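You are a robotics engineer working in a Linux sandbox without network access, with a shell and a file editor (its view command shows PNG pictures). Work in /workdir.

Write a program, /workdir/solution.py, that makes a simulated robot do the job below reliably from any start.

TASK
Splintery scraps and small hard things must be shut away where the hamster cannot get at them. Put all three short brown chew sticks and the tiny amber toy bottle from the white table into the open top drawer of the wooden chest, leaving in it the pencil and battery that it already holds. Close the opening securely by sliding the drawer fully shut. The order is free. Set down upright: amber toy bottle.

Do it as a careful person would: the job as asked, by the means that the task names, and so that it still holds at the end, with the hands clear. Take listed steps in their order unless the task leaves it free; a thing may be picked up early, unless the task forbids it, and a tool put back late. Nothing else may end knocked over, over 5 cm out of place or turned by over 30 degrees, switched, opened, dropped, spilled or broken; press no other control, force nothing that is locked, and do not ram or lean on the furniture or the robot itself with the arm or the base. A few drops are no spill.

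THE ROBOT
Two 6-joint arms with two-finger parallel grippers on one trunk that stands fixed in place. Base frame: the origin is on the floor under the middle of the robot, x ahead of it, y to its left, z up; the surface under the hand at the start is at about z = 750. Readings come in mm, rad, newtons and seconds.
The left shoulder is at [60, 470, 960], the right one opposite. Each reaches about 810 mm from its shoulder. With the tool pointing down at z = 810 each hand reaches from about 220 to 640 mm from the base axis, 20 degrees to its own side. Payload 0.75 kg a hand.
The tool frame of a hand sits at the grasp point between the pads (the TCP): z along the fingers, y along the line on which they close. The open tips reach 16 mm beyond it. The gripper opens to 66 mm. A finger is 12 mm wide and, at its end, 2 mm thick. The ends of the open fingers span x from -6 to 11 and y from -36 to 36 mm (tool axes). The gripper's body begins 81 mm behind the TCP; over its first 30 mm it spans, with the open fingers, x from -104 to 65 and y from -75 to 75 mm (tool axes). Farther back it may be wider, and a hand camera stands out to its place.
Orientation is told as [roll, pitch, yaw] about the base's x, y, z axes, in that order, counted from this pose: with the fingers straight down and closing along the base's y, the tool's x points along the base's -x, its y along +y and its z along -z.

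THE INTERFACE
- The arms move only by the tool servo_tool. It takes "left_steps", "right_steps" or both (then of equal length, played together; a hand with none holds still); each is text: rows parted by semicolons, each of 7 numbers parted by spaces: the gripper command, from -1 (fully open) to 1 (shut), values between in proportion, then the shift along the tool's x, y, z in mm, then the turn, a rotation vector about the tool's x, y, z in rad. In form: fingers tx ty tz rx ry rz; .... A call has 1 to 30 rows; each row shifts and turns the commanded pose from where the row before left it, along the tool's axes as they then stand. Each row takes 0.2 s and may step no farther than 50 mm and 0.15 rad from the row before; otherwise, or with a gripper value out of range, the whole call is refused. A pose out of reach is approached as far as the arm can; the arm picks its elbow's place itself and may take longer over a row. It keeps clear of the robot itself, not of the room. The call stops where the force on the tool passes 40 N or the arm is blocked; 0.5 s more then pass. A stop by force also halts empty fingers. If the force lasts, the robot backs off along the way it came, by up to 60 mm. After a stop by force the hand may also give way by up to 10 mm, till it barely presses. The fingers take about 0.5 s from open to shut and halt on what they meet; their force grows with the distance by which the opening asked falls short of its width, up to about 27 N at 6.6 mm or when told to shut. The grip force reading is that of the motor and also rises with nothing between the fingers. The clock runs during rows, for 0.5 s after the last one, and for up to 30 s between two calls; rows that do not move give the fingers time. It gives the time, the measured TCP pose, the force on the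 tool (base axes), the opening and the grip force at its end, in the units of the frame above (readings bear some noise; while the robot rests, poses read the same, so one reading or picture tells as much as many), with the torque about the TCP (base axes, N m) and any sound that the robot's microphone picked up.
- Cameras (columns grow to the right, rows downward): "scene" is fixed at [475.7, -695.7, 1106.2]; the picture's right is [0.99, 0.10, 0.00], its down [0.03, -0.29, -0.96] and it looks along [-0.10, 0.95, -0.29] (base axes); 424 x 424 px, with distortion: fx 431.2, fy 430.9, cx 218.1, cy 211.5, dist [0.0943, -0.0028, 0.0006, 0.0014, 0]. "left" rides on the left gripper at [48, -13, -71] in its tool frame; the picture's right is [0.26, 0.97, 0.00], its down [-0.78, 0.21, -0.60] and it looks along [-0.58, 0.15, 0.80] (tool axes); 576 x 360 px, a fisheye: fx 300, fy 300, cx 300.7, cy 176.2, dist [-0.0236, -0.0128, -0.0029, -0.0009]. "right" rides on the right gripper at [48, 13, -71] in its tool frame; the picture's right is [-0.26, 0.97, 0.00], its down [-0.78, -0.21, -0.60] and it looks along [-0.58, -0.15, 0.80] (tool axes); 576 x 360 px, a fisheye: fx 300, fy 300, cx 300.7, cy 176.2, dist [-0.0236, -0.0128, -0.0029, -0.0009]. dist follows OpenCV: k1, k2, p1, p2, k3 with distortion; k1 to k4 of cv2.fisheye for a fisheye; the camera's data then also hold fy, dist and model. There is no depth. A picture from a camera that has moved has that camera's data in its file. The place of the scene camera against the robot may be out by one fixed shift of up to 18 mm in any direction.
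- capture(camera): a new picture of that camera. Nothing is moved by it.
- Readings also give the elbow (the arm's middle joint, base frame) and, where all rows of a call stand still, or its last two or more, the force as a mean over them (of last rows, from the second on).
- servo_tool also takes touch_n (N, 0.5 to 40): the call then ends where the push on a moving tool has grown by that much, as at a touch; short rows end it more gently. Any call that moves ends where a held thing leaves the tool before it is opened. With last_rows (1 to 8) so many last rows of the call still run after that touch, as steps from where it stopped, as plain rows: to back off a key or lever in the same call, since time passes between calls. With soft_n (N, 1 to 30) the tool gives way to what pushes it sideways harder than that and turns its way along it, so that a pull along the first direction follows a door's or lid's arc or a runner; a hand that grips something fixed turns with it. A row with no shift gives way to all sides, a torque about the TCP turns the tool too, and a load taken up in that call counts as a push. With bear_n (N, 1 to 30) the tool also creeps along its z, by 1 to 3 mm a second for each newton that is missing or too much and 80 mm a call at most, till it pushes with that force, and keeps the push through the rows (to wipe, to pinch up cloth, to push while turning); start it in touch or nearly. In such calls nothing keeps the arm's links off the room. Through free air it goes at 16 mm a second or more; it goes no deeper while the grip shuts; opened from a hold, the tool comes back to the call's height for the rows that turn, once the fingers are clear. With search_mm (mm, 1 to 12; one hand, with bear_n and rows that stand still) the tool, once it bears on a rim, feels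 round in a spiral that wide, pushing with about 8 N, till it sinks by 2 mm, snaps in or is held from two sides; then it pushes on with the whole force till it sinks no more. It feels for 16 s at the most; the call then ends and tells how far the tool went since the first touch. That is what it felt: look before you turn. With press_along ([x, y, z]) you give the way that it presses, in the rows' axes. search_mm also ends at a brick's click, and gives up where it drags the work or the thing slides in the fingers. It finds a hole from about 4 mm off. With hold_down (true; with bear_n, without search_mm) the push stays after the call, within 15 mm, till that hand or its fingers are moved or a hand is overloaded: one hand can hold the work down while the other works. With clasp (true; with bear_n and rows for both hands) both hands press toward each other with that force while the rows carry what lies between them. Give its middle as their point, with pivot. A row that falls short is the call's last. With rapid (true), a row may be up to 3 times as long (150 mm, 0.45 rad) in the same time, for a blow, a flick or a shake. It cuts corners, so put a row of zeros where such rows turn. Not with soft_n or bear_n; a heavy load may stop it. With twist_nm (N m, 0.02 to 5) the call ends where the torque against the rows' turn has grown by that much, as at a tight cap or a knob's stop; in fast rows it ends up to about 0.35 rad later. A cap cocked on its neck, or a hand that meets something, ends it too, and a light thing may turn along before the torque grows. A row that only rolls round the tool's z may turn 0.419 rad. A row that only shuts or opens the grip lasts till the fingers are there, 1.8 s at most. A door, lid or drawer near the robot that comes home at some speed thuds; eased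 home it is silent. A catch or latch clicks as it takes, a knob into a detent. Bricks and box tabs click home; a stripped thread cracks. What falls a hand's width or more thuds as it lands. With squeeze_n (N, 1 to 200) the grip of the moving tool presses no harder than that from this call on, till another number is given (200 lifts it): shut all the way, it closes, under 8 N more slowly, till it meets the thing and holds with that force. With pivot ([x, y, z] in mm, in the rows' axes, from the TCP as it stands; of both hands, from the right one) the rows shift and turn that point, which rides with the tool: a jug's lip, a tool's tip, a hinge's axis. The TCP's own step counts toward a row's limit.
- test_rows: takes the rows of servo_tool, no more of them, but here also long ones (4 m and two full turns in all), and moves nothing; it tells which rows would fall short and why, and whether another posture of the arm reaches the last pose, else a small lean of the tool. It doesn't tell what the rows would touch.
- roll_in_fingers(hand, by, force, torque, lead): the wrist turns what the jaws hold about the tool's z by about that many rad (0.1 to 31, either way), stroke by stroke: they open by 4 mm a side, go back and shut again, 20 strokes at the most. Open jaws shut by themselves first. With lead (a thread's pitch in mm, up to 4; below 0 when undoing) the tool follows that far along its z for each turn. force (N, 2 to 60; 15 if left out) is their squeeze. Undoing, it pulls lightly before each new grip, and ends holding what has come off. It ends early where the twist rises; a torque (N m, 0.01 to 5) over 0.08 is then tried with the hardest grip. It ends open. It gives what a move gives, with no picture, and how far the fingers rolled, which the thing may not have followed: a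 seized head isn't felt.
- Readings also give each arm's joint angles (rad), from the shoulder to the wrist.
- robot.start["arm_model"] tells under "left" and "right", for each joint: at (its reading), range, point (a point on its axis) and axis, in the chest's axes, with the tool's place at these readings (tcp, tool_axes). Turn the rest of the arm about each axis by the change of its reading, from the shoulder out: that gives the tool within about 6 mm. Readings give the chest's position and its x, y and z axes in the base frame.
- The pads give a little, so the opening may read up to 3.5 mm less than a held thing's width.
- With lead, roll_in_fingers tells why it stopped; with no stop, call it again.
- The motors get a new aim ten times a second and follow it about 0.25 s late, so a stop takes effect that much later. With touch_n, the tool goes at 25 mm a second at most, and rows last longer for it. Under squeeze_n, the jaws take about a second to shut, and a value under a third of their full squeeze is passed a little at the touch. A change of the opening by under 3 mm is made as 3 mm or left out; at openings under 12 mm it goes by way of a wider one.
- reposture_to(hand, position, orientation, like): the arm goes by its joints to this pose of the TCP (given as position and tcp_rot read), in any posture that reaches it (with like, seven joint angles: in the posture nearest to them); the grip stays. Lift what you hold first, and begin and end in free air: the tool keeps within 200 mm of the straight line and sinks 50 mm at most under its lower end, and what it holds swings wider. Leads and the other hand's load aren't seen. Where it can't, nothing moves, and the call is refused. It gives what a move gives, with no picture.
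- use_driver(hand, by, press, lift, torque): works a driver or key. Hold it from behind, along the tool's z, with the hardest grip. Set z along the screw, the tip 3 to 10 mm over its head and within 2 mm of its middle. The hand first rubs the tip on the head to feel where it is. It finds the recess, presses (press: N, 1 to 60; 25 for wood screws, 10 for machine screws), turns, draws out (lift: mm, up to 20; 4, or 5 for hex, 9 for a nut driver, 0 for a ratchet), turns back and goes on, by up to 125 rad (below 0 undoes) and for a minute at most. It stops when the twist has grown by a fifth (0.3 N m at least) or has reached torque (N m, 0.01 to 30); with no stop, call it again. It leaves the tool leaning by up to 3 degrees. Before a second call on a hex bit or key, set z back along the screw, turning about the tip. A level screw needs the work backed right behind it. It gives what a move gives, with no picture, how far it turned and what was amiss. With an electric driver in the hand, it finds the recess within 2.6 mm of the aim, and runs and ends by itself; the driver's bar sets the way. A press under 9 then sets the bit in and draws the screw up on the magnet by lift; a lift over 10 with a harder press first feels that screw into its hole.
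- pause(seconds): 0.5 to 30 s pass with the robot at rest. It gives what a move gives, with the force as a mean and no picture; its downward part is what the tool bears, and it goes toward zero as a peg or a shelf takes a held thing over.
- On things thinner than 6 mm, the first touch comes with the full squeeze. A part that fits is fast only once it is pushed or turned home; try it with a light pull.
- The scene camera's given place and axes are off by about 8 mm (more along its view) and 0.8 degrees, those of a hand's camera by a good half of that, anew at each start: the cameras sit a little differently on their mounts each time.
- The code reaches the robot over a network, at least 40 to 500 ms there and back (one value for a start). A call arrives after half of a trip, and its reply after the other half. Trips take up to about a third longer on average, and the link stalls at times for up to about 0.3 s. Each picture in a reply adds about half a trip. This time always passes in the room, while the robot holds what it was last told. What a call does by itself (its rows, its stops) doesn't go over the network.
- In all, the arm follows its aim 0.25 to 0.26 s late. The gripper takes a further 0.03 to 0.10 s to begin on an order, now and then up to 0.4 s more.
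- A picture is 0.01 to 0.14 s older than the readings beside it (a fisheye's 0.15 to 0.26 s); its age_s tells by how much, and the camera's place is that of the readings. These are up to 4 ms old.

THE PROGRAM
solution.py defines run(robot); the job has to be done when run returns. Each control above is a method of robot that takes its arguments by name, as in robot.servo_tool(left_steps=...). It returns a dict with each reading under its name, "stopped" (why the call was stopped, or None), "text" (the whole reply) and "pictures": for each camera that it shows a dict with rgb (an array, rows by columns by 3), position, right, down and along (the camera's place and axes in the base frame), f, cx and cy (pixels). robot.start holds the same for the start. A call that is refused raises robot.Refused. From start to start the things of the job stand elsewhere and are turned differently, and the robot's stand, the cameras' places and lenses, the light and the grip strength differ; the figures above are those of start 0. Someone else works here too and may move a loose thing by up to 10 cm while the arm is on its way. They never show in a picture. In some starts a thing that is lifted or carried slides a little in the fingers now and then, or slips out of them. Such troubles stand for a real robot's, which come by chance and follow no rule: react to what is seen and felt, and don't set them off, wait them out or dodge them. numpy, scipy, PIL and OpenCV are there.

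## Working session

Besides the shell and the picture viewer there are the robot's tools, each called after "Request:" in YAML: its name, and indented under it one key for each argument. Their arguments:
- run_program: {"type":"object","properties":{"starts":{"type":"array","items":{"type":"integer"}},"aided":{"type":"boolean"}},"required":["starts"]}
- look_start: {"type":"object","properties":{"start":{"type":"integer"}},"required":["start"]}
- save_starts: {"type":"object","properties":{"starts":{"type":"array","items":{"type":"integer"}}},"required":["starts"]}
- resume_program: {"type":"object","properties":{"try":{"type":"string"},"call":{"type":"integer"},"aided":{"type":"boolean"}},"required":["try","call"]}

Start 0 reads:
time: 0.0
left_position: [439.9, 244.9, 977.8]
left_tcp_rot: [0.007, 0.01, -0.002]
left_ft_force: [0.2, 0.9, 0.2]
left_wrist_torque: [0.02, 0.07, 0.0]
left_opening: 66.0
left_grip_force: 0.2
left_joint angles: [0.534, 0.311, 0.0, 1.428, 0.0, 1.415, 0.532]
left_elbow: [188.2, 394.2, 1226.8]
right_position: [336.0, -110.3, 993.8]
right_tcp_rot: [-0.009, 0.009, 0.0]
right_ft_force: [-0.5, -0.5, -0.6]
right_wrist_torque: [0.0, 0.02, 0.0]
right_opening: 66.0
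right_grip_force: 0.1
right_joint angles: [0.915, 0.344, 0.0, 1.323, 0.003, 1.489, 0.915]
right_elbow: [155.8, -344.9, 1222.0]
chest position: [0.0, 0.1, 959.9]
chest axes: [[1.0, 0.0, 0.0], [0.0, 1.0, 0.0], [0.0, 0.0, 1.0]]
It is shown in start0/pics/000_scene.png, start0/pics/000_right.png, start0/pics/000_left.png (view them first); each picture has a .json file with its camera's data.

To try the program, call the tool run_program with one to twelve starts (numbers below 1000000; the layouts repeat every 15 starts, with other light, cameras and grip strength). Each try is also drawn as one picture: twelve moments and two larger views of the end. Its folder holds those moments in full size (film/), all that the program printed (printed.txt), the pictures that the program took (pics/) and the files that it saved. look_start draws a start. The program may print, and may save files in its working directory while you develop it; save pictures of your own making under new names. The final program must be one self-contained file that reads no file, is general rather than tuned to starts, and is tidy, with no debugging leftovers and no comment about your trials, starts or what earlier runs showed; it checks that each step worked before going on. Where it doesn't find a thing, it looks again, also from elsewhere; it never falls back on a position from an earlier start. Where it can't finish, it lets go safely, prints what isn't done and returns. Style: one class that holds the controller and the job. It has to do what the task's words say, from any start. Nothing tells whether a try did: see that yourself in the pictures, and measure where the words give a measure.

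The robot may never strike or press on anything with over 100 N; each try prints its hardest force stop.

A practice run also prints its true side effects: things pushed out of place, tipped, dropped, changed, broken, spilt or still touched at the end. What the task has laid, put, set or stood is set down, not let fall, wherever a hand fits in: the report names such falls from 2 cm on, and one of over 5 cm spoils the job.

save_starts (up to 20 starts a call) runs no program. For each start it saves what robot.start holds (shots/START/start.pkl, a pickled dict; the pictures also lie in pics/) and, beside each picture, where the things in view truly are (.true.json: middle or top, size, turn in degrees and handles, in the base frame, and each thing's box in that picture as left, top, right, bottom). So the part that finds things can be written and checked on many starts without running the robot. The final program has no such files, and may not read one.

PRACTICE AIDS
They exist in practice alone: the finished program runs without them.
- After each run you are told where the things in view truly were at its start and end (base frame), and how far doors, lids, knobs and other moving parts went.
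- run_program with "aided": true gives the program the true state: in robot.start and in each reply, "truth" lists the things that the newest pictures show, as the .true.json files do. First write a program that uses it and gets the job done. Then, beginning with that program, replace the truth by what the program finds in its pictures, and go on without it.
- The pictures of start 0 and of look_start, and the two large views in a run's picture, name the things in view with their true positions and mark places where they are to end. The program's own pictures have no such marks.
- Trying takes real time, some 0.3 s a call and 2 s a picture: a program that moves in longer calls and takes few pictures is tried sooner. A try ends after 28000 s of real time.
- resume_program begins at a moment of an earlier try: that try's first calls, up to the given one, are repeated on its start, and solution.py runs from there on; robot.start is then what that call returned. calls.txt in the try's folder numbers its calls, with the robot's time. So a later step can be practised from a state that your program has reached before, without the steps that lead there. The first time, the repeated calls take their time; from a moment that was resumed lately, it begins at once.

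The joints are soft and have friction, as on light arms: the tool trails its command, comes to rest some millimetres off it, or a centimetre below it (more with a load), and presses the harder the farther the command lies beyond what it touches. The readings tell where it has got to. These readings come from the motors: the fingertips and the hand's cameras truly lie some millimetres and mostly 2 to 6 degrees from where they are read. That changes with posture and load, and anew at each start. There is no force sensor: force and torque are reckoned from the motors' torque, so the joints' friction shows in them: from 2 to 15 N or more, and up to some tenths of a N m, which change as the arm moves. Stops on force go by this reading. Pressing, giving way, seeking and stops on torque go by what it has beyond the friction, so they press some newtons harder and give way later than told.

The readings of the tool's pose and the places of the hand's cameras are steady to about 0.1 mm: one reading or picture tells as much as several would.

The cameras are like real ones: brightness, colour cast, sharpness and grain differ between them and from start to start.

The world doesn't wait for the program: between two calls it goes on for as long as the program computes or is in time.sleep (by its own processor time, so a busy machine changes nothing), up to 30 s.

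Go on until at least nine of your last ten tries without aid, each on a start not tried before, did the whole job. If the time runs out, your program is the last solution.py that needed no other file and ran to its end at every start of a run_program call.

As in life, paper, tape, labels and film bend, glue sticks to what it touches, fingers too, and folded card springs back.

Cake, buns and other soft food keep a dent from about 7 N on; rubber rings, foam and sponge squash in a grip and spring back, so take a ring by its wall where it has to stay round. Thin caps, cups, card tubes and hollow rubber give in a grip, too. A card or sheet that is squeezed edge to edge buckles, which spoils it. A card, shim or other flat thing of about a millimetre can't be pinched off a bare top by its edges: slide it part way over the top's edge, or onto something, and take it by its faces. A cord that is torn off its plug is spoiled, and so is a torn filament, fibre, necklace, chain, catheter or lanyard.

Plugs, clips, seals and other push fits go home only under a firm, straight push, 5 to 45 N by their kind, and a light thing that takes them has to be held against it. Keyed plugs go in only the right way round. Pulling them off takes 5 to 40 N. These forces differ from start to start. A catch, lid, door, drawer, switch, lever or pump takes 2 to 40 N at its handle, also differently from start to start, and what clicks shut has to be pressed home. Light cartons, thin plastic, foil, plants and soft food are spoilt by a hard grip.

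```bash
cd /workdir && ls -laR . | head -50 && cat start0/pics/*.json; nproc; free -g; python3 -c "import cv2, scipy, numpy; print(cv2.__version__, scipy.__version__, numpy.__version__)"; pip list 2>/dev/null
```

```text
.:
total 16
drwxr-xr-x  4 agent agent 4096 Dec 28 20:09 .
drwxr-xr-x 22 root  root  4096 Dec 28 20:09 ..
drwxr-xr-x  2 agent agent 4096 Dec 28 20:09 pics
drwxr-xr-x  3 agent agent 4096 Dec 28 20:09 start0

./pics:
total 8
drwxr-xr-x 2 agent agent 4096 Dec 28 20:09 .
drwxr-xr-x 4 agent agent 4096 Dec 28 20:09 ..

./start0:
total 12
drwxr-xr-x 3 agent agent 4096 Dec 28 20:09 .
drwxr-xr-x 4 agent agent 4096 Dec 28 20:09 ..
drwxr-xr-x 2 agent agent 4096 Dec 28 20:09 pics

./start0/pics:
total 784
drwxr-xr-x 2 agent agent   4096 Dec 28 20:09 .
drwxr-xr-x 3 agent agent   4096 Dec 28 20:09 ..
-rw-r--r-- 1 agent agent    274 Jan  1  1970 000_left.json
-rw-r--r-- 1 agent agent 298456 Jan  1  1970 000_left.png
-rw-r--r-- 1 agent agent    274 Jan  1  1970 000_right.json
-rw-r--r-- 1 agent agent 256198 Jan  1  1970 000_right.png
-rw-r--r-- 1 agent agent    272 Jan  1  1970 000_scene.json
-rw-r--r-- 1 agent agent 224056 Jan  1  1970 000_scene.png
{"position": [393.2, 233.1, 1048.3], "right": [-0.2549, 0.9669, 0.0091], "down": [0.7827, 0.2008, 0.5891], "along": [0.5678, 0.1573, -0.808], "f": 300.0, "cx": 300.7, "cy": 176.2, "fy": 300.0, "dist": [-0.0236, -0.0128, -0.0029, -0.0009], "model": "fisheye", "age_s": 0.202}{"position": [287.7, -97.0, 1065.0], "right": [0.2549, 0.9668, -0.0117], "down": [0.7818, -0.199, 0.591], "along": [0.569, -0.1598, -0.8066], "f": 300.0, "cx": 300.7, "cy": 176.2, "fy": 300.0, "dist": [-0.0236, -0.0128, -0.0029, -0.0009], "model": "fisheye", "age_s": 0.219}{"position": [475.7, -695.7, 1106.2], "right": [0.995, 0.0999, 0.0], "down": [0.0289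, -0.2881, -0.9572], "along": [-0.0956, 0.9524, -0.2896], "f": 431.2, "cx": 218.1, "cy": 211.5, "fy": 430.9, "dist": [0.0943, -0.0028, 0.0006, 0.0014, 0], "model": "radial", "age_s": 0.03}2
               total        used        free      shared  buff/cache   available
Mem:               3           0           3           0           0           3
Swap:              0           0           0
4.12.0 1.16.1 2.3.5
```

View /workdir/start0/pics/000_scene.png

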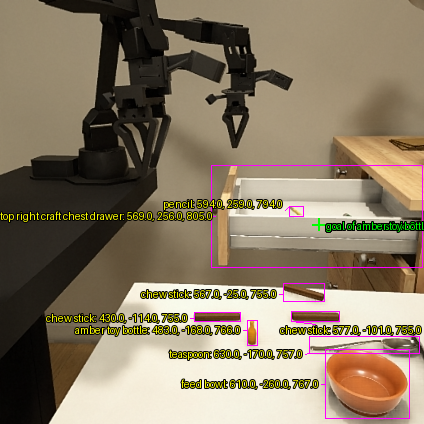

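View /workdir/start0/pics/000_right.png

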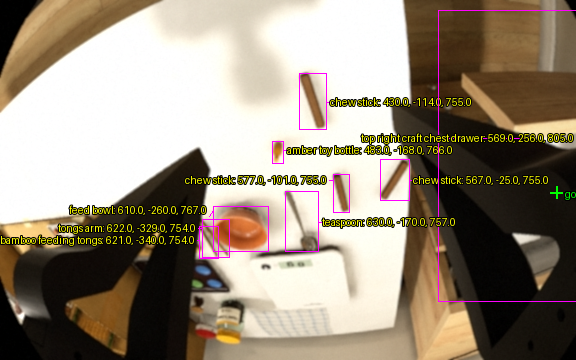

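View /workdir/start0/pics/000_left.png

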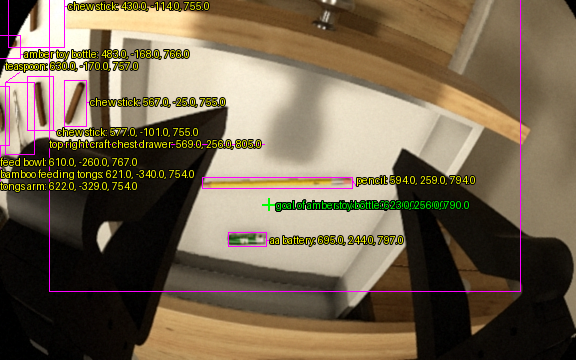

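Request:
save_starts:
  starts: [0,1,2,3,4,5,6,7,8,9,10,11,12,13,14,15,16,17,18,19]

```text
shots/0: start.pkl, pics/000_scene.true.json, pics/000_right.true.json, pics/000_left.true.json
shots/1: start.pkl, pics/000_scene.true.json, pics/000_right.true.json, pics/000_left.true.json
shots/2: start.pkl, pics/000_scene.true.json, pics/000_right.true.json, pics/000_left.true.json
shots/3: start.pkl, pics/000_scene.true.json, pics/000_right.true.json, pics/000_left.true.json
shots/4: start.pkl, pics/000_scene.true.json, pics/000_right.true.json, pics/000_left.true.json
shots/5: start.pkl, pics/000_scene.true.json, pics/000_right.true.json, pics/000_left.true.json
shots/6: start.pkl, pics/000_scene.true.json, pics/000_right.true.json, pics/000_left.true.json
shots/7: start.pkl, pics/000_scene.true.json, pics/000_right.true.json, pics/000_left.true.json
shots/8: start.pkl, pics/000_scene.true.json, pics/000_right.true.json, pics/000_left.true.json
shots/9: start.pkl, pics/000_scene.true.json, pics/000_right.true.json, pics/000_left.true.json
shots/10: start.pkl, pics/000_scene.true.json, pics/000_right.true.json, pics/000_left.true.json
shots/11: start.pkl, pics/000_scene.true.json, pics/000_right.true.json, pics/000_left.true.json
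shots/12: start.pkl, pics/000_scene.true.json, pics/000_right.true.json, pics/000_left.true.json
shots/13: start.pkl, pics/000_scene.true.json, pics/000_right.true.json, pics/000_left.true.json
shots/14: start.pkl, pics/000_scene.true.json, pics/000_right.true.json, pics/000_left.true.json
shots/15: start.pkl, pics/000_scene.true.json, pics/000_right.true.json, pics/000_left.true.json
shots/16: start.pkl, pics/000_scene.true.json, pics/000_right.true.json, pics/000_left.true.json
shots/17: start.pkl, pics/000_scene.true.json, pics/000_right.true.json, pics/000_left.true.json
shots/18: start.pkl, pics/000_scene.true.json, pics/000_right.true.json, pics/000_left.true.json
shots/19: start.pkl, pics/000_scene.true.json, pics/000_right.true.json, pics/000_left.true.json
```

```bash
cd /workdir && ls shots/0 shots/0/pics && cat shots/0/pics/000_scene.true.json; echo; cat shots/0/pics/000_right.true.json; echo; cat shots/0/pics/000_left.true.json; python3 -c "
import pickle
d=pickle.load(open('shots/0/start.pkl','rb'))
for k,v in d.items():
    if k=='pictures':
        for c,p in v.items():
            print(c,{a:(b if a!='rgb' else (b.shape,b.dtype)) for a,b in p.items()})
    else: print(k,repr(v))
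"
```

```text
shots/0:
pics
start.pkl

shots/0/pics:
000_left.json
000_left.png
000_left.true.json
000_right.json
000_right.png
000_right.true.json
000_scene.json
000_scene.png
000_scene.true.json
{"time_s": 0.0, "things": [{"name": "chew stick", "centre": [430.0, -114.0, 755.0], "size": [70.0, 11.0, 11.0], "yaw": 6.0, "tilt": 0, "foot_top_z": [750.0, 761.0], "box": [194, 312, 240, 321]}, {"name": "top right craft chest drawer inside", "top": [623.0, 256.0, 790.0], "size": [299.0, 354.0], "yaw": -90.0}, {"name": "chew stick", "centre": [577.0, -101.0, 755.0], "size": [70.0, 11.0, 11.0], "yaw": 4.0, "tilt": 0, "foot_top_z": [750.0, 761.0], "box": [291, 311, 339, 321]}, {"name": "chew stick", "centre": [567.0, -25.0, 755.0], "size": [70.0, 11.0, 11.0], "yaw": 152.0, "tilt": 0, "foot_top_z": [750.0, 761.0], "box": [283, 283, 324, 301]}, {"name": "amber toy bottle", "centre": [483.0, -168.0, 766.0], "size": [12.0, 12.0, 33.0], "yaw": -9.0, "tilt": 0, "foot_top_z": [750.0, 783.0], "box": [247, 320, 257, 345]}, {"name": "top right craft chest drawer", "centre": [569.0, 256.0, 805.0], "handles": [[392.0, 256.0, 816.0]], "moves": "slides", "axis": [-1.0, 0.0, 0.0], "now": 340.0, "shut_open": [0.0, 343.0], "box": [211, 165, 422, 267]}, {"name": "pencil", "centre": [594.0, 259.0, 794.0], "size": [172.0, 8.0, 8.0], "yaw": -73.0, "tilt": 0, "foot_top_z": [790.0, 798.0], "box": [289, 206, 303, 216]}, {"name": "aa battery", "centre": [695.0, 244.0, 797.0], "size": [50.0, 14.0, 15.0], "yaw": -70.0, "tilt": 13, "foot_top_z": [789.0, 806.0]}, {"name": "feed bowl", "centre": [610.0, -260.0, 767.0], "size": [84.0, 82.0, 33.0], "yaw": -90.0, "tilt": 0, "foot_top_z": [750.0, 783.0], "box": [325, 349, 409, 418]}, {"name": "teaspoon", "centre": [630.0, -170.0, 757.0], "size": [140.0, 29.0, 14.0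], "yaw": 5.0, "tilt": 0, "foot_top_z": [750.0, 764.0], "handles": [[611.0, -172.0, 757.0]], "box": [309, 336, 419, 353]}, {"name": "bamboo feeding tongs", "centre": [621.0, -340.0, 754.0], "size": [15.0, 158.0, 8.0], "yaw": -90.0, "tilt": 0, "foot_top_z": [750.0, 758.0]}, {"name": "tongs arm", "centre": [622.0, -329.0, 754.0], "moves": "turns", "axis": [0.0, 0.0, -1.0], "pivot": [550.0, -335.0, 750.0], "now": -0.0, "shut_open": [0.0, 8.0]}]}
{"time_s": 0.0, "things": [{"name": "chew stick", "centre": [430.0, -114.0, 755.0], "size": [70.0, 11.0, 11.0], "yaw": 6.0, "tilt": 0, "foot_top_z": [750.0, 761.0], "box": [299, 73, 326, 129]}, {"name": "top right craft chest drawer inside", "top": [623.0, 256.0, 790.0], "size": [299.0, 354.0], "yaw": -90.0}, {"name": "chew stick", "centre": [577.0, -101.0, 755.0], "size": [70.0, 11.0, 11.0], "yaw": 4.0, "tilt": 0, "foot_top_z": [750.0, 761.0], "box": [333, 174, 349, 212]}, {"name": "chew stick", "centre": [567.0, -25.0, 755.0], "size": [70.0, 11.0, 11.0], "yaw": 152.0, "tilt": 0, "foot_top_z": [750.0, 761.0], "box": [380, 159, 409, 200]}, {"name": "amber toy bottle", "centre": [483.0, -168.0, 766.0], "size": [12.0, 12.0, 33.0], "yaw": -9.0, "tilt": 0, "foot_top_z": [750.0, 783.0], "box": [272, 141, 283, 163]}, {"name": "top right craft chest drawer", "centre": [569.0, 256.0, 805.0], "handles": [[392.0, 256.0, 816.0]], "moves": "slides", "axis": [-1.0, 0.0, 0.0], "now": 340.0, "shut_open": [0.0, 343.0], "box": [438, 10, 615, 301]}, {"name": "pencil", "centre": [594.0, 259.0, 794.0], "size": [172.0, 8.0, 8.0], "yaw": -73.0, "tilt": 0, "foot_top_z": [790.0, 798.0]}, {"name": "aa battery", "centre": [695.0, 244.0, 797.0], "size": [50.0, 14.0, 15.0], "yaw": -70.0, "tilt": 13, "foot_top_z": [789.0, 806.0]}, {"name": "feed bowl", "centre":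 [610.0, -260.0, 767.0], "size": [84.0, 82.0, 33.0], "yaw": -90.0, "tilt": 0, "foot_top_z": [750.0, 783.0], "box": [213, 206, 268, 251]}, {"name": "teaspoon", "centre": [630.0, -170.0, 757.0], "size": [140.0, 29.0, 14.0], "yaw": 5.0, "tilt": 0, "foot_top_z": [750.0, 764.0], "handles": [[611.0, -172.0, 757.0]], "box": [285, 191, 318, 251]}, {"name": "bamboo feeding tongs", "centre": [621.0, -340.0, 754.0], "size": [15.0, 158.0, 8.0], "yaw": -90.0, "tilt": 0, "foot_top_z": [750.0, 758.0], "box": [199, 226, 218, 258]}, {"name": "tongs arm", "centre": [622.0, -329.0, 754.0], "moves": "turns", "axis": [0.0, 0.0, -1.0], "pivot": [550.0, -335.0, 750.0], "now": -0.0, "shut_open": [0.0, 8.0], "box": [202, 219, 229, 257]}]}
{"time_s": 0.0, "things": [{"name": "chew stick", "centre": [430.0, -114.0, 755.0], "size": [70.0, 11.0, 11.0], "yaw": 6.0, "tilt": 0, "foot_top_z": [750.0, 761.0], "box": [8, -36, 64, 47]}, {"name": "top right craft chest drawer inside", "top": [623.0, 256.0, 790.0], "size": [299.0, 354.0], "yaw": -90.0}, {"name": "chew stick", "centre": [577.0, -101.0, 755.0], "size": [70.0, 11.0, 11.0], "yaw": 4.0, "tilt": 0, "foot_top_z": [750.0, 761.0], "box": [27, 76, 53, 130]}, {"name": "chew stick", "centre": [567.0, -25.0, 755.0], "size": [70.0, 11.0, 11.0], "yaw": 152.0, "tilt": 0, "foot_top_z": [750.0, 761.0], "box": [64, 80, 86, 126]}, {"name": "amber toy bottle", "centre": [483.0, -168.0, 766.0], "size": [12.0, 12.0, 33.0], "yaw": -9.0, "tilt": 0, "foot_top_z": [750.0, 783.0], "box": [-1, 35, 20, 58]}, {"name": "top right craft chest drawer", "centre": [569.0, 256.0, 805.0], "handles": [[392.0, 256.0, 816.0]], "moves": "slides", "axis": [-1.0, 0.0, 0.0], "now": 340.0, "shut_open": [0.0, 343.0], "box": [49, -7, 520, 291]}, {"name": "pencil", "centre": [594.0, 259.0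, 794.0], "size": [172.0, 8.0, 8.0], "yaw": -73.0, "tilt": 0, "foot_top_z": [790.0, 798.0], "box": [202, 177, 352, 188]}, {"name": "aa battery", "centre": [695.0, 244.0, 797.0], "size": [50.0, 14.0, 15.0], "yaw": -70.0, "tilt": 13, "foot_top_z": [789.0, 806.0], "box": [228, 232, 266, 246]}, {"name": "feed bowl", "centre": [610.0, -260.0, 767.0], "size": [84.0, 82.0, 33.0], "yaw": -90.0, "tilt": 0, "foot_top_z": [750.0, 783.0], "box": [-18, 86, 9, 145]}, {"name": "teaspoon", "centre": [630.0, -170.0, 757.0], "size": [140.0, 29.0, 14.0], "yaw": 5.0, "tilt": 0, "foot_top_z": [750.0, 764.0], "handles": [[611.0, -172.0, 757.0]], "box": [5, 82, 34, 154]}, {"name": "bamboo feeding tongs", "centre": [621.0, -340.0, 754.0], "size": [15.0, 158.0, 8.0], "yaw": -90.0, "tilt": 0, "foot_top_z": [750.0, 758.0], "box": [-18, 133, -13, 149]}, {"name": "tongs arm", "centre": [622.0, -329.0, 754.0], "moves": "turns", "axis": [0.0, 0.0, -1.0], "pivot": [550.0, -335.0, 750.0], "now": -0.0, "shut_open": [0.0, 8.0], "box": [-16, 136, -9, 151]}]}stopped None
text 'time: 0.0\nleft_position: [439.9, 244.9, 977.8]\nleft_tcp_rot: [0.007, 0.01, -0.002]\nleft_ft_force: [0.2, 0.9, 0.2]\nleft_wrist_torque: [0.02, 0.07, 0.0]\nleft_opening: 66.0\nleft_grip_force: 0.2\nleft_joint angles: [0.534, 0.311, 0.0, 1.428, 0.0, 1.415, 0.532]\nleft_elbow: [188.2, 394.2, 1226.8]\nright_position: [336.0, -110.3, 993.8]\nright_tcp_rot: [-0.009, 0.009, 0.0]\nright_ft_force: [-0.5, -0.5, -0.6]\nright_wrist_torque: [0.0, 0.02, 0.0]\nright_opening: 66.0\nright_grip_force: 0.1\nright_joint angles: [0.915, 0.344, 0.0, 1.323, 0.003, 1.489, 0.915]\nright_elbow: [155.8, -344.9, 1222.0]\nchest position: [0.0, 0.1, 959.9]\nchest axes: [[1.0, 0.0, 0.0], [0.0, 1.0, 0.0], [0.0, 0.0, 1.0]]'
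time 0.0
left_position [439.9, 244.9, 977.8]
left_tcp_rot [0.007, 0.01, -0.002]
left_ft_force [0.2, 0.9, 0.2]
left_wrist_torque [0.02, 0.07, 0.0]
left_opening 66.0
left_grip_force 0.2
left_joint angles [0.534, 0.311, 0.0, 1.428, 0.0, 1.415, 0.532]
left_elbow [188.2, 394.2, 1226.8]
right_position [336.0, -110.3, 993.8]
right_tcp_rot [-0.009, 0.009, 0.0]
right_ft_force [-0.5, -0.5, -0.6]
right_wrist_torque [0.0, 0.02, 0.0]
right_opening 66.0
right_grip_force 0.1
right_joint angles [0.915, 0.344, 0.0, 1.323, 0.003, 1.489, 0.915]
right_elbow [155.8, -344.9, 1222.0]
chest position [0.0, 0.1, 959.9]
chest axes [[1.0, 0.0, 0.0], [0.0, 1.0, 0.0], [0.0, 0.0, 1.0]]
scene {'position': array([ 475.7, -695.7, 1106.2]), 'right': array([0.995 , 0.0999, 0.    ]), 'down': array([ 0.0289, -0.2881, -0.9572]), 'along': array([-0.0956,  0.9524, -0.2896]), 'f': 431.2, 'cx': 218.1, 'cy': 211.5, 'fy': 430.9, 'dist': array([ 0.0943, -0.0028,  0.0006,  0.0014,  0.    ]), 'model': 'radial', 'age_s': 0.03, 'rgb': ((424, 424, 3), dtype('uint8'))}
right {'position': array([ 287.7,  -97. , 1065. ]), 'right': array([ 0.2549,  0.9668, -0.0117]), 'down': array([ 0.7818, -0.199 ,  0.591 ]), 'along': array([ 0.569 , -0.1598, -0.8066]), 'f': 300.0, 'cx': 300.7, 'cy': 176.2, 'fy': 300.0, 'dist': array([-0.0236, -0.0128, -0.0029, -0.0009]), 'model': 'fisheye', 'age_s': 0.219, 'rgb': ((360, 576, 3), dtype('uint8'))}
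left {'position': array([ 393.2,  233.1, 1048.3]), 'right': array([-0.2549,  0.9669,  0.0091]), 'down': array([0.7827, 0.2008, 0.5891]), 'along': array([ 0.5678,  0.1573, -0.808 ]), 'f': 300.0, 'cx': 300.7, 'cy': 176.2, 'fy': 300.0, 'dist': array([-0.0236, -0.0128, -0.0029, -0.0009]), 'model': 'fisheye', 'age_s': 0.202, 'rgb': ((360, 576, 3), dtype('uint8'))}
arm_model {'left': {'at': [0.53477, 0.31067, 0.0, 1.42838, -0.00017, 1.41616, 0.53198], 'range': [[-3.05433, 3.05433], [-1.81514, 1.22173], [0.0, 0.0], [0.03491, 3.10669], [-3.05433, 3.05433], [-1.8326, 2.19911], [-3.05433, 3.05433]], 'point': [[60.0, 470.0, -48.0], [60.0, 470.0, 0.0], [60.0, 470.0, 0.0], [187.7, 394.4, 267.4], [357.3, 293.9, 233.9], [442.1, 243.6, 217.2], [440.9, 244.4, 112.5]], 'axis': [[0.0, 0.0, -1.0], [0.5097, 0.8604, 0.0], [0.0, 0.0, 0.0], [0.5097, 0.8604, 0.0], [-0.8482, 0.5025, 0.1675], [0.5097, 0.8604, 0.0002], [0.0117, -0.0071, 0.9999]], 'slides': [False, False, False, False, False, False, False], 'tcp': [439.9, 245.1, 17.5], 'tool_axes': [[-0.9999, 0.002, 0.0109], [0.0021, 1.0, 0.0071], [-0.0109, 0.0071, -0.9999]]}, 'right': {'at': [0.91525, 0.34418, 0.0, 1.32244, 0.00262, 1.48789, 0.91368], 'range': [[-3.05433, 3.05433], [-1.81514, 1.22173], [0.0, 0.0], [0.03491, 3.10669], [-3.05433, 3.05433], [-1.8326, 2.19911], [-3.05433, 3.05433]], 'point': [[60.0, -470.0, -48.1], [60.0, -470.0, 0.0], [60.0, -470.0, 0.0], [155.9, -345.3, 262.3], [277.3, -187.5, 243.1], [337.9, -108.6, 233.6], [336.9, -109.5, 128.8]], 'axis': [[0.0, 0.0, 1.0], [-0.7927, 0.6096, 0.0], [0.0, 0.0, 0.0], [-0.7927, 0.6096, 0.0], [0.6068, 0.789, -0.0958], [-0.7925, 0.6098, 0.0026], [-0.01, -0.0088, -0.9999]], 'slides': [False, False, False, False, False, False, False], 'tcp': [336.0, -110.3, 33.8], 'tool_axes': [[-1.0, -0.0004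, 0.0092], [-0.0005, 1.0, -0.0088], [-0.0092, -0.0088, -0.9999]]}}
```

```bash
cd /workdir && mkdir -p tools view && cat > tools/sheet.py <<'E'
import pickle, json, numpy as np, cv2, sys
from PIL import Image
for cam,cols in (('scene',4),('right',3),('left',3)):
    for part,rng in (('a',range(0,8)),('b',range(8,16))):
        ims=[]
        for s in rng:
            d=pickle.load(open(f'shots/{s}/start.pkl','rb'))
            im=d['pictures'][cam]['rgb'].copy()
            cv2.putText(im,str(s),(5,25),0,0.8,(255,0,0),2)
            ims.append(im)
        while len(ims)%cols: ims.append(np.zeros_like(ims[0]))
        sh=np.vstack([np.hstack(ims[i:i+cols]) for i in range(0,len(ims),cols)])
        Image.fromarray(sh).save(f'view/sheet_{cam}_{part}.png')
E
python3 tools/sheet.py; python3 - <<'E'
import pickle, json
for s in range(20):
    d=pickle.load(open(f'/workdir/shots/{s}/start.pkl','rb'))
    print('==',s,d['left_position'],d['right_position'],d['chest position'],d['pictures']['scene']['position'],d['pictures']['scene']['along'], d['pictures']['scene']['f'], d['pictures']['right']['f'])
    seen=[]
    for c in ('scene','right','left'):
        for t in json.load(open(f'/workdir/shots/{s}/pics/000_{c}.true.json'))['things']:
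            t.pop('box',None)
            if t not in seen: seen.append(t)
    for t in seen:
        if s<15 or 'drawer' in t['name']:
          if 'tongs' in t['name']: continue
          print('  ',t['name'][-16:],t.get('centre',t.get('top')),t.get('size'),t.get('yaw'),t.get('axis',''),t.get('now',''),t.get('handles','') if 'drawer' in t['name'] else '')
E
```

```text
== 0 [439.9, 244.9, 977.8] [336.0, -110.3, 993.8] [0.0, 0.1, 959.9] [ 475.7 -695.7 1106.2] [-0.0956  0.9524 -0.2896] 431.2 300.0
   chew stick [430.0, -114.0, 755.0] [70.0, 11.0, 11.0] 6.0   
   st drawer inside [623.0, 256.0, 790.0] [299.0, 354.0] -90.0   
   chew stick [577.0, -101.0, 755.0] [70.0, 11.0, 11.0] 4.0   
   chew stick [567.0, -25.0, 755.0] [70.0, 11.0, 11.0] 152.0   
   amber toy bottle [483.0, -168.0, 766.0] [12.0, 12.0, 33.0] -9.0   
   aft chest drawer [569.0, 256.0, 805.0] None None [-1.0, 0.0, 0.0] 340.0 [[392.0, 256.0, 816.0]]
   pencil [594.0, 259.0, 794.0] [172.0, 8.0, 8.0] -73.0   
   aa battery [695.0, 244.0, 797.0] [50.0, 14.0, 15.0] -70.0   
   feed bowl [610.0, -260.0, 767.0] [84.0, 82.0, 33.0] -90.0   
   teaspoon [630.0, -170.0, 757.0] [140.0, 29.0, 14.0] 5.0   
== 1 [328.8, 131.4, 1016.4] [369.9, -196.2, 1028.9] [-0.0, 0.2, 960.1] [ 394.1 -722.3 1112.1] [-0.0463  0.9463 -0.3199] 425.9 300.0
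   chew stick [360.0, -130.0, 755.0] [70.0, 11.0, 11.0] 0.0   
   st drawer inside [573.0, 156.0, 790.0] [299.0, 354.0] -90.0   
   chew stick [343.0, -178.0, 755.0] [70.0, 11.0, 11.0] 148.0   
   chew stick [518.0, -209.0, 755.0] [70.0, 11.0, 11.0] -143.0   
   amber toy bottle [516.0, -147.0, 766.0] [12.0, 12.0, 33.0] -144.0   
   aft chest drawer [519.0, 156.0, 805.0] None None [-1.0, 0.0, 0.0] 340.0 [[342.0, 156.0, 816.0]]
   pencil [544.0, 159.0, 794.0] [172.0, 8.0, 8.0] -73.0   
   teaspoon [580.0, -270.0, 757.0] [140.0, 29.0, 14.0] 5.0   
   feed bowl [560.0, -360.0, 767.0] [84.0, 82.0, 33.0] -90.0   
   aa battery [645.0, 144.0, 797.0] [50.0, 14.0, 15.0] -70.0   
   cale tare button [674.0, -355.0, 769.0] None None [0.0, 0.0, -1.0] -0.0 
== 2 [315.6, 161.0, 1070.1] [279.1, -78.0, 1055.2] [-0.1, 0.3, 960.0] [ 357.2 -674.3 1220.8] [-0.0188  0.9089 -0.4166] 377.8 300.0
   chew stick [334.0, -120.0, 755.0] [70.0, 11.0, 11.0] -123.0   
   st drawer inside [573.0, 256.0, 790.0] [299.0, 354.0] -90.0   
   chew stick [507.0, -82.0, 755.0] [70.0, 11.0, 11.0] 130.0   
   chew stick [624.0, -64.0, 755.0] [70.0, 11.0, 11.0] 129.0   
   amber toy bottle [378.0, -111.0, 766.0] [12.0, 12.0, 33.0] -147.0   
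   aft chest drawer [519.0, 256.0, 805.0] None None [-1.0, 0.0, 0.0] 340.0 [[342.0, 256.0, 816.0]]
   pencil [544.0, 259.0, 794.0] [172.0, 8.0, 8.0] -73.0   
   aa battery [645.0, 244.0, 797.0] [50.0, 14.0, 15.0] -70.0   
   feed bowl [560.0, -260.0, 767.0] [84.0, 82.0, 33.0] -90.0   
   teaspoon [580.0, -170.0, 757.0] [140.0, 29.0, 14.0] 5.0   
== 3 [371.3, 192.2, 1023.2] [280.2, -75.4, 1055.1] [-0.0, 0.1, 959.9] [ 447.  -980.7 1296. ] [-0.0916  0.9271 -0.3634] 572.2 300.0
   chew stick [300.0, -10.0, 755.0] [70.0, 11.0, 11.0] -179.0   
   st drawer inside [573.0, 256.0, 790.0] [299.0, 354.0] -90.0   
   chew stick [401.0, -133.0, 755.0] [70.0, 11.0, 11.0] -146.0   
   chew stick [577.0, -93.0, 755.0] [70.0, 11.0, 11.0] -134.0   
   amber toy bottle [478.0, -9.0, 766.0] [12.0, 12.0, 33.0] -114.0   
   aft chest drawer [519.0, 256.0, 805.0] None None [-1.0, 0.0, 0.0] 340.0 [[342.0, 256.0, 816.0]]
   pencil [544.0, 259.0, 794.0] [172.0, 8.0, 8.0] -73.0   
   aa battery [645.0, 244.0, 797.0] [50.0, 14.0, 15.0] -70.0   
   feed bowl [560.0, -260.0, 767.0] [84.0, 82.0, 33.0] -90.0   
   teaspoon [580.0, -170.0, 757.0] [140.0, 29.0, 14.0] 5.0   
== 4 [368.4, 260.3, 1033.8] [343.1, -86.8, 1024.9] [0.0, 0.0, 960.1] [  559.7 -1016.1  1273.2] [-0.1724  0.9285 -0.329 ] 572.2 300.0
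   chew stick [362.0, -126.0, 755.0] [70.0, 11.0, 11.0] 148.0   
   st drawer inside [573.0, 256.0, 790.0] [299.0, 354.0] -90.0   
   chew stick [346.0, -29.0, 755.0] [70.0, 11.0, 11.0] 163.0   
   chew stick [451.0, -95.0, 755.0] [70.0, 11.0, 11.0] -115.0   
   amber toy bottle [523.0, -87.0, 766.0] [12.0, 12.0, 33.0] 46.0   
   aft chest drawer [519.0, 256.0, 805.0] None None [-1.0, 0.0, 0.0] 340.0 [[342.0, 256.0, 816.0]]
   pencil [544.0, 259.0, 794.0] [172.0, 8.0, 8.0] -73.0   
   aa battery [645.0, 244.0, 797.0] [50.0, 14.0, 15.0] -70.0   
   teaspoon [580.0, -170.0, 757.0] [140.0, 29.0, 14.0] 5.0   
   feed bowl [560.0, -260.0, 767.0] [84.0, 82.0, 33.0] -90.0   
   apple piece [523.0, -403.0, 767.0] [15.0, 13.0, 10.0] 72.0   
== 5 [353.0, 31.0, 1004.6] [356.3, -364.5, 1022.3] [0.1, 0.2, 960.1] [ -14.5 -749.7 1227. ] [ 0.4491  0.7825 -0.4313] 413.3 300.0
   chew stick [266.0, -300.0, 755.0] [70.0, 11.0, 11.0] 78.0   
   st drawer inside [473.0, 56.0, 790.0] [299.0, 354.0] -90.0   
   chew stick [377.0, -275.0, 755.0] [70.0, 11.0, 11.0] -121.0   
   chew stick [595.0, -282.0, 755.0] [70.0, 11.0, 11.0] 175.0   
   amber toy bottle [336.0, -389.0, 766.0] [12.0, 12.0, 33.0] 80.0   
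   aft chest drawer [419.0, 56.0, 805.0] None None [-1.0, 0.0, 0.0] 340.0 [[242.0, 56.0, 816.0]]
   pencil [444.0, 59.0, 794.0] [172.0, 8.0, 8.0] -73.0   
   aa battery [545.0, 44.0, 797.0] [50.0, 14.0, 15.0] -70.0   
   feed bowl [460.0, -460.0, 767.0] [84.0, 82.0, 33.0] -90.0   
   teaspoon [480.0, -370.0, 757.0] [140.0, 29.0, 14.0] 5.0   
   cale tare button [574.0, -455.0, 769.0] None None [0.0, 0.0, -1.0] -0.0 
   apple piece [423.0, -603.0, 767.0] [15.0, 13.0, 10.0] 72.0   
   pumpkin seed [421.0, -638.0, 763.0] [17.0, 10.0, 3.0] -54.0   
   kitchen scale [660.0, -400.0, 759.0] [170.0, 220.0, 18.0] -90.0   
== 6 [387.2, 157.8, 976.0] [370.7, -191.6, 973.8] [0.1, -0.0, 959.9] [ 328.2 -744.8 1205. ] [-0.0395  0.9154 -0.4005] 385.4 300.0
   chew stick [281.0, -181.0, 755.0] [70.0, 11.0, 11.0] 177.0   
   st drawer inside [573.0, 206.0, 790.0] [299.0, 354.0] -90.0   
   chew stick [456.0, -157.0, 755.0] [70.0, 11.0, 11.0] 161.0   
   chew stick [550.0, -113.0, 755.0] [70.0, 11.0, 11.0] -68.0   
   amber toy bottle [476.0, -227.0, 766.0] [12.0, 12.0, 33.0] 1.0   
   aft chest drawer [519.0, 206.0, 805.0] None None [-1.0, 0.0, 0.0] 340.0 [[342.0, 206.0, 816.0]]
   pencil [544.0, 209.0, 794.0] [172.0, 8.0, 8.0] -73.0   
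   feed bowl [560.0, -310.0, 767.0] [84.0, 82.0, 33.0] -90.0   
   aa battery [645.0, 194.0, 797.0] [50.0, 14.0, 15.0] -70.0   
   teaspoon [580.0, -220.0, 757.0] [140.0, 29.0, 14.0] 5.0   
   cale tare button [674.0, -305.0, 769.0] None None [0.0, 0.0, -1.0] -0.0 
   wooden board [565.0, -520.0, 756.0] [200.0, 130.0, 12.0] -88.0   
   kitchen scale [760.0, -250.0, 759.0] [170.0, 220.0, 18.0] -90.0   
== 7 [358.2, 216.2, 1066.9] [337.5, -107.5, 984.8] [0.1, 0.0, 959.9] [ 233.4 -643.7 1177.9] [ 0.1378  0.9203 -0.3661] 389.3 300.0
   chew stick [444.0, -116.0, 755.0] [70.0, 11.0, 11.0] -168.0   
   st drawer inside [573.0, 256.0, 790.0] [299.0, 354.0] -90.0   
   chew stick [600.0, -68.0, 755.0] [70.0, 11.0, 11.0] -44.0   
   chew stick [492.0, -70.0, 755.0] [70.0, 11.0, 11.0] -170.0   
   amber toy bottle [321.0, -55.0, 766.0] [12.0, 12.0, 33.0] 84.0   
   aft chest drawer [519.0, 256.0, 805.0] None None [-1.0, 0.0, 0.0] 340.0 [[342.0, 256.0, 816.0]]
   pencil [544.0, 259.0, 794.0] [172.0, 8.0, 8.0] -73.0   
   feed bowl [560.0, -260.0, 767.0] [84.0, 82.0, 33.0] -90.0   
   teaspoon [580.0, -170.0, 757.0] [140.0, 29.0, 14.0] 5.0   
   aa battery [645.0, 244.0, 797.0] [50.0, 14.0, 15.0] -70.0   
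   apple piece [523.0, -403.0, 767.0] [15.0, 13.0, 10.0] 72.0   
   cale tare button [674.0, -255.0, 769.0] None None [0.0, 0.0, -1.0] -0.0 
   pumpkin seed [573.0, -411.0, 763.0] [17.0, 10.0, 3.0] -7.0   
== 8 [340.7, 96.7, 973.4] [365.4, -320.5, 1019.0] [0.2, -0.0, 960.1] [  577.9 -1463.2  1431.3] [-0.1204  0.924  -0.363 ] 572.2 300.0
   chew stick [446.0, -236.0, 755.0] [70.0, 11.0, 11.0] -91.0   
   st drawer inside [523.0, 106.0, 790.0] [299.0, 354.0] -90.0   
   chew stick [342.0, -301.0, 755.0] [70.0, 11.0, 11.0] -58.0   
   chew stick [621.0, -196.0, 755.0] [70.0, 11.0, 11.0] -44.0   
   amber toy bottle [439.0, -309.0, 766.0] [12.0, 12.0, 33.0] 80.0   
   aft chest drawer [469.0, 106.0, 805.0] None None [-1.0, 0.0, 0.0] 340.0 [[292.0, 106.0, 816.0]]
   pencil [494.0, 109.0, 794.0] [172.0, 8.0, 8.0] -73.0   
   feed bowl [510.0, -410.0, 767.0] [84.0, 82.0, 33.0] -90.0   
   aa battery [595.0, 94.0, 797.0] [50.0, 14.0, 15.0] -70.0   
   teaspoon [530.0, -320.0, 757.0] [140.0, 29.0, 14.0] 5.0   
   cale tare button [624.0, -405.0, 769.0] None None [0.0, 0.0, -1.0] -0.0 
   pumpkin seed [470.0, -588.0, 763.0] [17.0, 10.0, 3.0] -54.0   
   carrot cube [477.0, -632.0, 767.0] [14.0, 12.0, 11.0] 73.0   
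   wooden board [515.0, -620.0, 756.0] [200.0, 130.0, 12.0] -88.0   
== 9 [322.0, 382.8, 1034.7] [288.9, 13.4, 943.4] [0.0, 0.0, 959.9] [ 457.9 -553.6 1181. ] [-0.141   0.9277 -0.3457] 381.1 300.0
   chew stick [306.0, 131.0, 755.0] [70.0, 11.0, 11.0] 8.0   
   st drawer inside [623.0, 506.0, 790.0] [299.0, 354.0] -90.0   
   chew stick [479.0, 114.0, 755.0] [70.0, 11.0, 11.0] 3.0   
   chew stick [536.0, 162.0, 755.0] [70.0, 11.0, 11.0] -21.0   
   amber toy bottle [442.0, 35.0, 766.0] [12.0, 12.0, 33.0] -116.0   
   aft chest drawer [569.0, 506.0, 805.0] None None [-1.0, 0.0, 0.0] 340.0 [[392.0, 506.0, 816.0]]
   feed bowl [610.0, -10.0, 767.0] [84.0, 82.0, 33.0] -90.0   
   apple piece [573.0, -153.0, 767.0] [15.0, 13.0, 10.0] 72.0   
   pencil [594.0, 509.0, 794.0] [172.0, 8.0, 8.0] -73.0   
   teaspoon [630.0, 80.0, 757.0] [140.0, 29.0, 14.0] 5.0   
   carrot cube [577.0, -232.0, 767.0] [14.0, 12.0, 11.0] 73.0   
   apple piece [608.0, -212.0, 767.0] [15.0, 13.0, 9.0] -84.0   
   wooden board [615.0, -220.0, 756.0] [200.0, 130.0, 12.0] -88.0   
== 10 [389.0, 227.8, 995.9] [347.0, -70.9, 1023.6] [0.0, -0.1, 959.9] [ 346.6 -707.7 1214. ] [-0.055   0.908  -0.4152] 389.1 300.0
   chew stick [318.0, -167.0, 755.0] [70.0, 11.0, 11.0] -85.0   
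   st drawer inside [573.0, 256.0, 790.0] [299.0, 354.0] -90.0   
   chew stick [499.0, -37.0, 755.0] [70.0, 11.0, 11.0] 47.0   
   chew stick [507.0, -117.0, 755.0] [70.0, 11.0, 11.0] 162.0   
   amber toy bottle [276.0, -73.0, 766.0] [12.0, 12.0, 33.0] -67.0   
   aft chest drawer [519.0, 256.0, 805.0] None None [-1.0, 0.0, 0.0] 340.0 [[342.0, 256.0, 816.0]]
   pencil [544.0, 259.0, 794.0] [172.0, 8.0, 8.0] -73.0   
   aa battery [645.0, 244.0, 797.0] [50.0, 14.0, 15.0] -70.0   
   teaspoon [580.0, -170.0, 757.0] [140.0, 29.0, 14.0] 5.0   
   feed bowl [560.0, -260.0, 767.0] [84.0, 82.0, 33.0] -90.0   
   cale tare button [674.0, -255.0, 769.0] None None [0.0, 0.0, -1.0] -0.0 
== 11 [370.5, 193.5, 991.4] [344.8, -78.6, 1021.1] [0.1, -0.0, 960.0] [ 195.5 -661.3 1131.5] [ 0.1961  0.9334 -0.3005] 437.5 300.0
   chew stick [345.0, -58.0, 755.0] [70.0, 11.0, 11.0] -55.0   
   st drawer inside [573.0, 256.0, 790.0] [299.0, 354.0] -90.0   
   chew stick [555.0, -98.0, 755.0] [70.0, 11.0, 11.0] 132.0   
   chew stick [489.0, -93.0, 755.0] [70.0, 11.0, 11.0] -83.0   
   amber toy bottle [350.0, -111.0, 766.0] [12.0, 12.0, 33.0] -11.0   
   aft chest drawer [519.0, 256.0, 805.0] None None [-1.0, 0.0, 0.0] 340.0 [[342.0, 256.0, 816.0]]
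   pencil [544.0, 259.0, 794.0] [172.0, 8.0, 8.0] -73.0   
   aa battery [645.0, 244.0, 797.0] [50.0, 14.0, 15.0] -70.0   
   teaspoon [580.0, -170.0, 757.0] [140.0, 29.0, 14.0] 5.0   
   feed bowl [560.0, -260.0, 767.0] [84.0, 82.0, 33.0] -90.0   
   cale tare button [674.0, -255.0, 769.0] None None [0.0, 0.0, -1.0] -0.0 
== 12 [323.2, 146.4, 1047.2] [372.1, -189.6, 967.5] [0.3, -0.1, 960.0] [   27.1 -1061.9  1254.6] [ 0.2555  0.9165 -0.3077] 572.2 300.0
   chew stick [259.0, -174.0, 755.0] [70.0, 11.0, 11.0] -59.0   
   st drawer inside [573.0, 156.0, 790.0] [299.0, 354.0] -90.0   
   chew stick [465.0, -216.0, 755.0] [70.0, 11.0, 11.0] -64.0   
   chew stick [600.0, -116.0, 755.0] [70.0, 11.0, 11.0] -4.0   
   amber toy bottle [303.0, -122.0, 766.0] [12.0, 12.0, 33.0] -55.0   
   aft chest drawer [519.0, 156.0, 805.0] None None [-1.0, 0.0, 0.0] 340.0 [[342.0, 156.0, 816.0]]
   teaspoon [580.0, -270.0, 757.0] [140.0, 29.0, 14.0] 5.0   
   feed bowl [560.0, -360.0, 767.0] [84.0, 82.0, 33.0] -90.0   
   pencil [544.0, 159.0, 794.0] [172.0, 8.0, 8.0] -73.0   
   cale tare button [674.0, -355.0, 769.0] None None [0.0, 0.0, -1.0] -0.0 
   apple piece [523.0, -503.0, 767.0] [15.0, 13.0, 10.0] 72.0   
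   aa battery [645.0, 144.0, 797.0] [50.0, 14.0, 15.0] -70.0   
   pumpkin seed [573.0, -511.0, 763.0] [17.0, 10.0, 3.0] -7.0   
   pumpkin seed [520.0, -538.0, 763.0] [17.0, 10.0, 3.0] -54.0   
== 13 [342.8, 89.1, 1024.8] [324.2, -142.2, 1042.7] [0.1, 0.1, 960.0] [  55.3 -667.1 1115. ] [ 0.5187  0.8025 -0.2949] 562.6 300.0
   chew stick [334.0, -178.0, 755.0] [70.0, 11.0, 11.0] -111.0   
   st drawer inside [573.0, 156.0, 790.0] [299.0, 354.0] -90.0   
   chew stick [603.0, -182.0, 755.0] [70.0, 11.0, 11.0] -137.0   
   chew stick [481.0, -198.0, 755.0] [70.0, 11.0, 11.0] 112.0   
   amber toy bottle [425.0, -251.0, 766.0] [12.0, 12.0, 33.0] -88.0   
   aft chest drawer [519.0, 156.0, 805.0] None None [-1.0, 0.0, 0.0] 340.0 [[342.0, 156.0, 816.0]]
   pencil [544.0, 159.0, 794.0] [172.0, 8.0, 8.0] -73.0   
   aa battery [645.0, 144.0, 797.0] [50.0, 14.0, 15.0] -70.0   
   teaspoon [580.0, -270.0, 757.0] [140.0, 29.0, 14.0] 5.0   
   feed bowl [560.0, -360.0, 767.0] [84.0, 82.0, 33.0] -90.0   
== 14 [413.6, 289.8, 1033.0] [284.6, -55.9, 1031.4] [-0.0, -0.1, 959.8] [ 339.5 -666.5 1216.5] [ 0.0217  0.9115 -0.4108] 467.3 300.0
   chew stick [381.0, -22.0, 755.0] [70.0, 11.0, 11.0] 144.0   
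   st drawer inside [573.0, 256.0, 790.0] [299.0, 354.0] -90.0   
   chew stick [517.0, -26.0, 755.0] [70.0, 11.0, 11.0] 7.0   
   chew stick [572.0, -95.0, 755.0] [70.0, 11.0, 11.0] 9.0   
   amber toy bottle [406.0, -148.0, 766.0] [12.0, 12.0, 33.0] -106.0   
   aft chest drawer [519.0, 256.0, 805.0] None None [-1.0, 0.0, 0.0] 340.0 [[342.0, 256.0, 816.0]]
   pencil [544.0, 259.0, 794.0] [172.0, 8.0, 8.0] -73.0   
   aa battery [645.0, 244.0, 797.0] [50.0, 14.0, 15.0] -70.0   
   teaspoon [580.0, -170.0, 757.0] [140.0, 29.0, 14.0] 5.0   
   feed bowl [560.0, -260.0, 767.0] [84.0, 82.0, 33.0] -90.0   
== 15 [324.4, 142.1, 1064.5] [335.9, -110.2, 977.9] [0.0, 0.1, 960.1] [  771.6 -1828.2  1612. ] [-0.1629  0.9233 -0.3479] 572.2 300.0
   st drawer inside [623.0, 256.0, 790.0] [299.0, 354.0] -90.0   
   aft chest drawer [569.0, 256.0, 805.0] None None [-1.0, 0.0, 0.0] 340.0 [[392.0, 256.0, 816.0]]
== 16 [333.2, 120.0, 985.4] [311.6, -168.6, 1048.6] [-0.1, -0.0, 959.9] [ 455.1 -729.9 1081.2] [-0.1155  0.9524 -0.282 ] 419.2 300.0
   st drawer inside [573.0, 156.0, 790.0] [299.0, 354.0] -90.0   
   aft chest drawer [519.0, 156.0, 805.0] None None [-1.0, 0.0, 0.0] 340.0 [[342.0, 156.0, 816.0]]
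== 17 [373.2, 188.5, 977.0] [343.2, -85.7, 1015.6] [0.0, 0.1, 960.0] [ 235.  -682.7 1135.9] [ 0.1477  0.9367 -0.3175] 389.2 300.0
   st drawer inside [573.0, 256.0, 790.0] [299.0, 354.0] -90.0   
   aft chest drawer [519.0, 256.0, 805.0] None None [-1.0, 0.0, 0.0] 340.0 [[342.0, 256.0, 816.0]]
== 18 [345.3, 235.4, 1068.3] [338.1, -105.6, 1038.3] [-0.2, 0.1, 960.0] [ 733.  -948.1 1242.6] [-0.3151  0.8926 -0.3225] 551.7 300.0
   st drawer inside [573.0, 256.0, 790.0] [299.0, 354.0] -90.0   
   aft chest drawer [519.0, 256.0, 805.0] None None [-1.0, 0.0, 0.0] 340.0 [[342.0, 256.0, 816.0]]
== 19 [373.3, 189.4, 1005.7] [340.0, -98.5, 1033.4] [-0.1, -0.0, 960.0] [ 230.5 -663.5 1171.3] [ 0.124   0.9247 -0.36  ] 488.0 300.0
   st drawer inside [573.0, 256.0, 790.0] [299.0, 354.0] -90.0   
   aft chest drawer [519.0, 256.0, 805.0] None None [-1.0, 0.0, 0.0] 340.0 [[342.0, 256.0, 816.0]]
```

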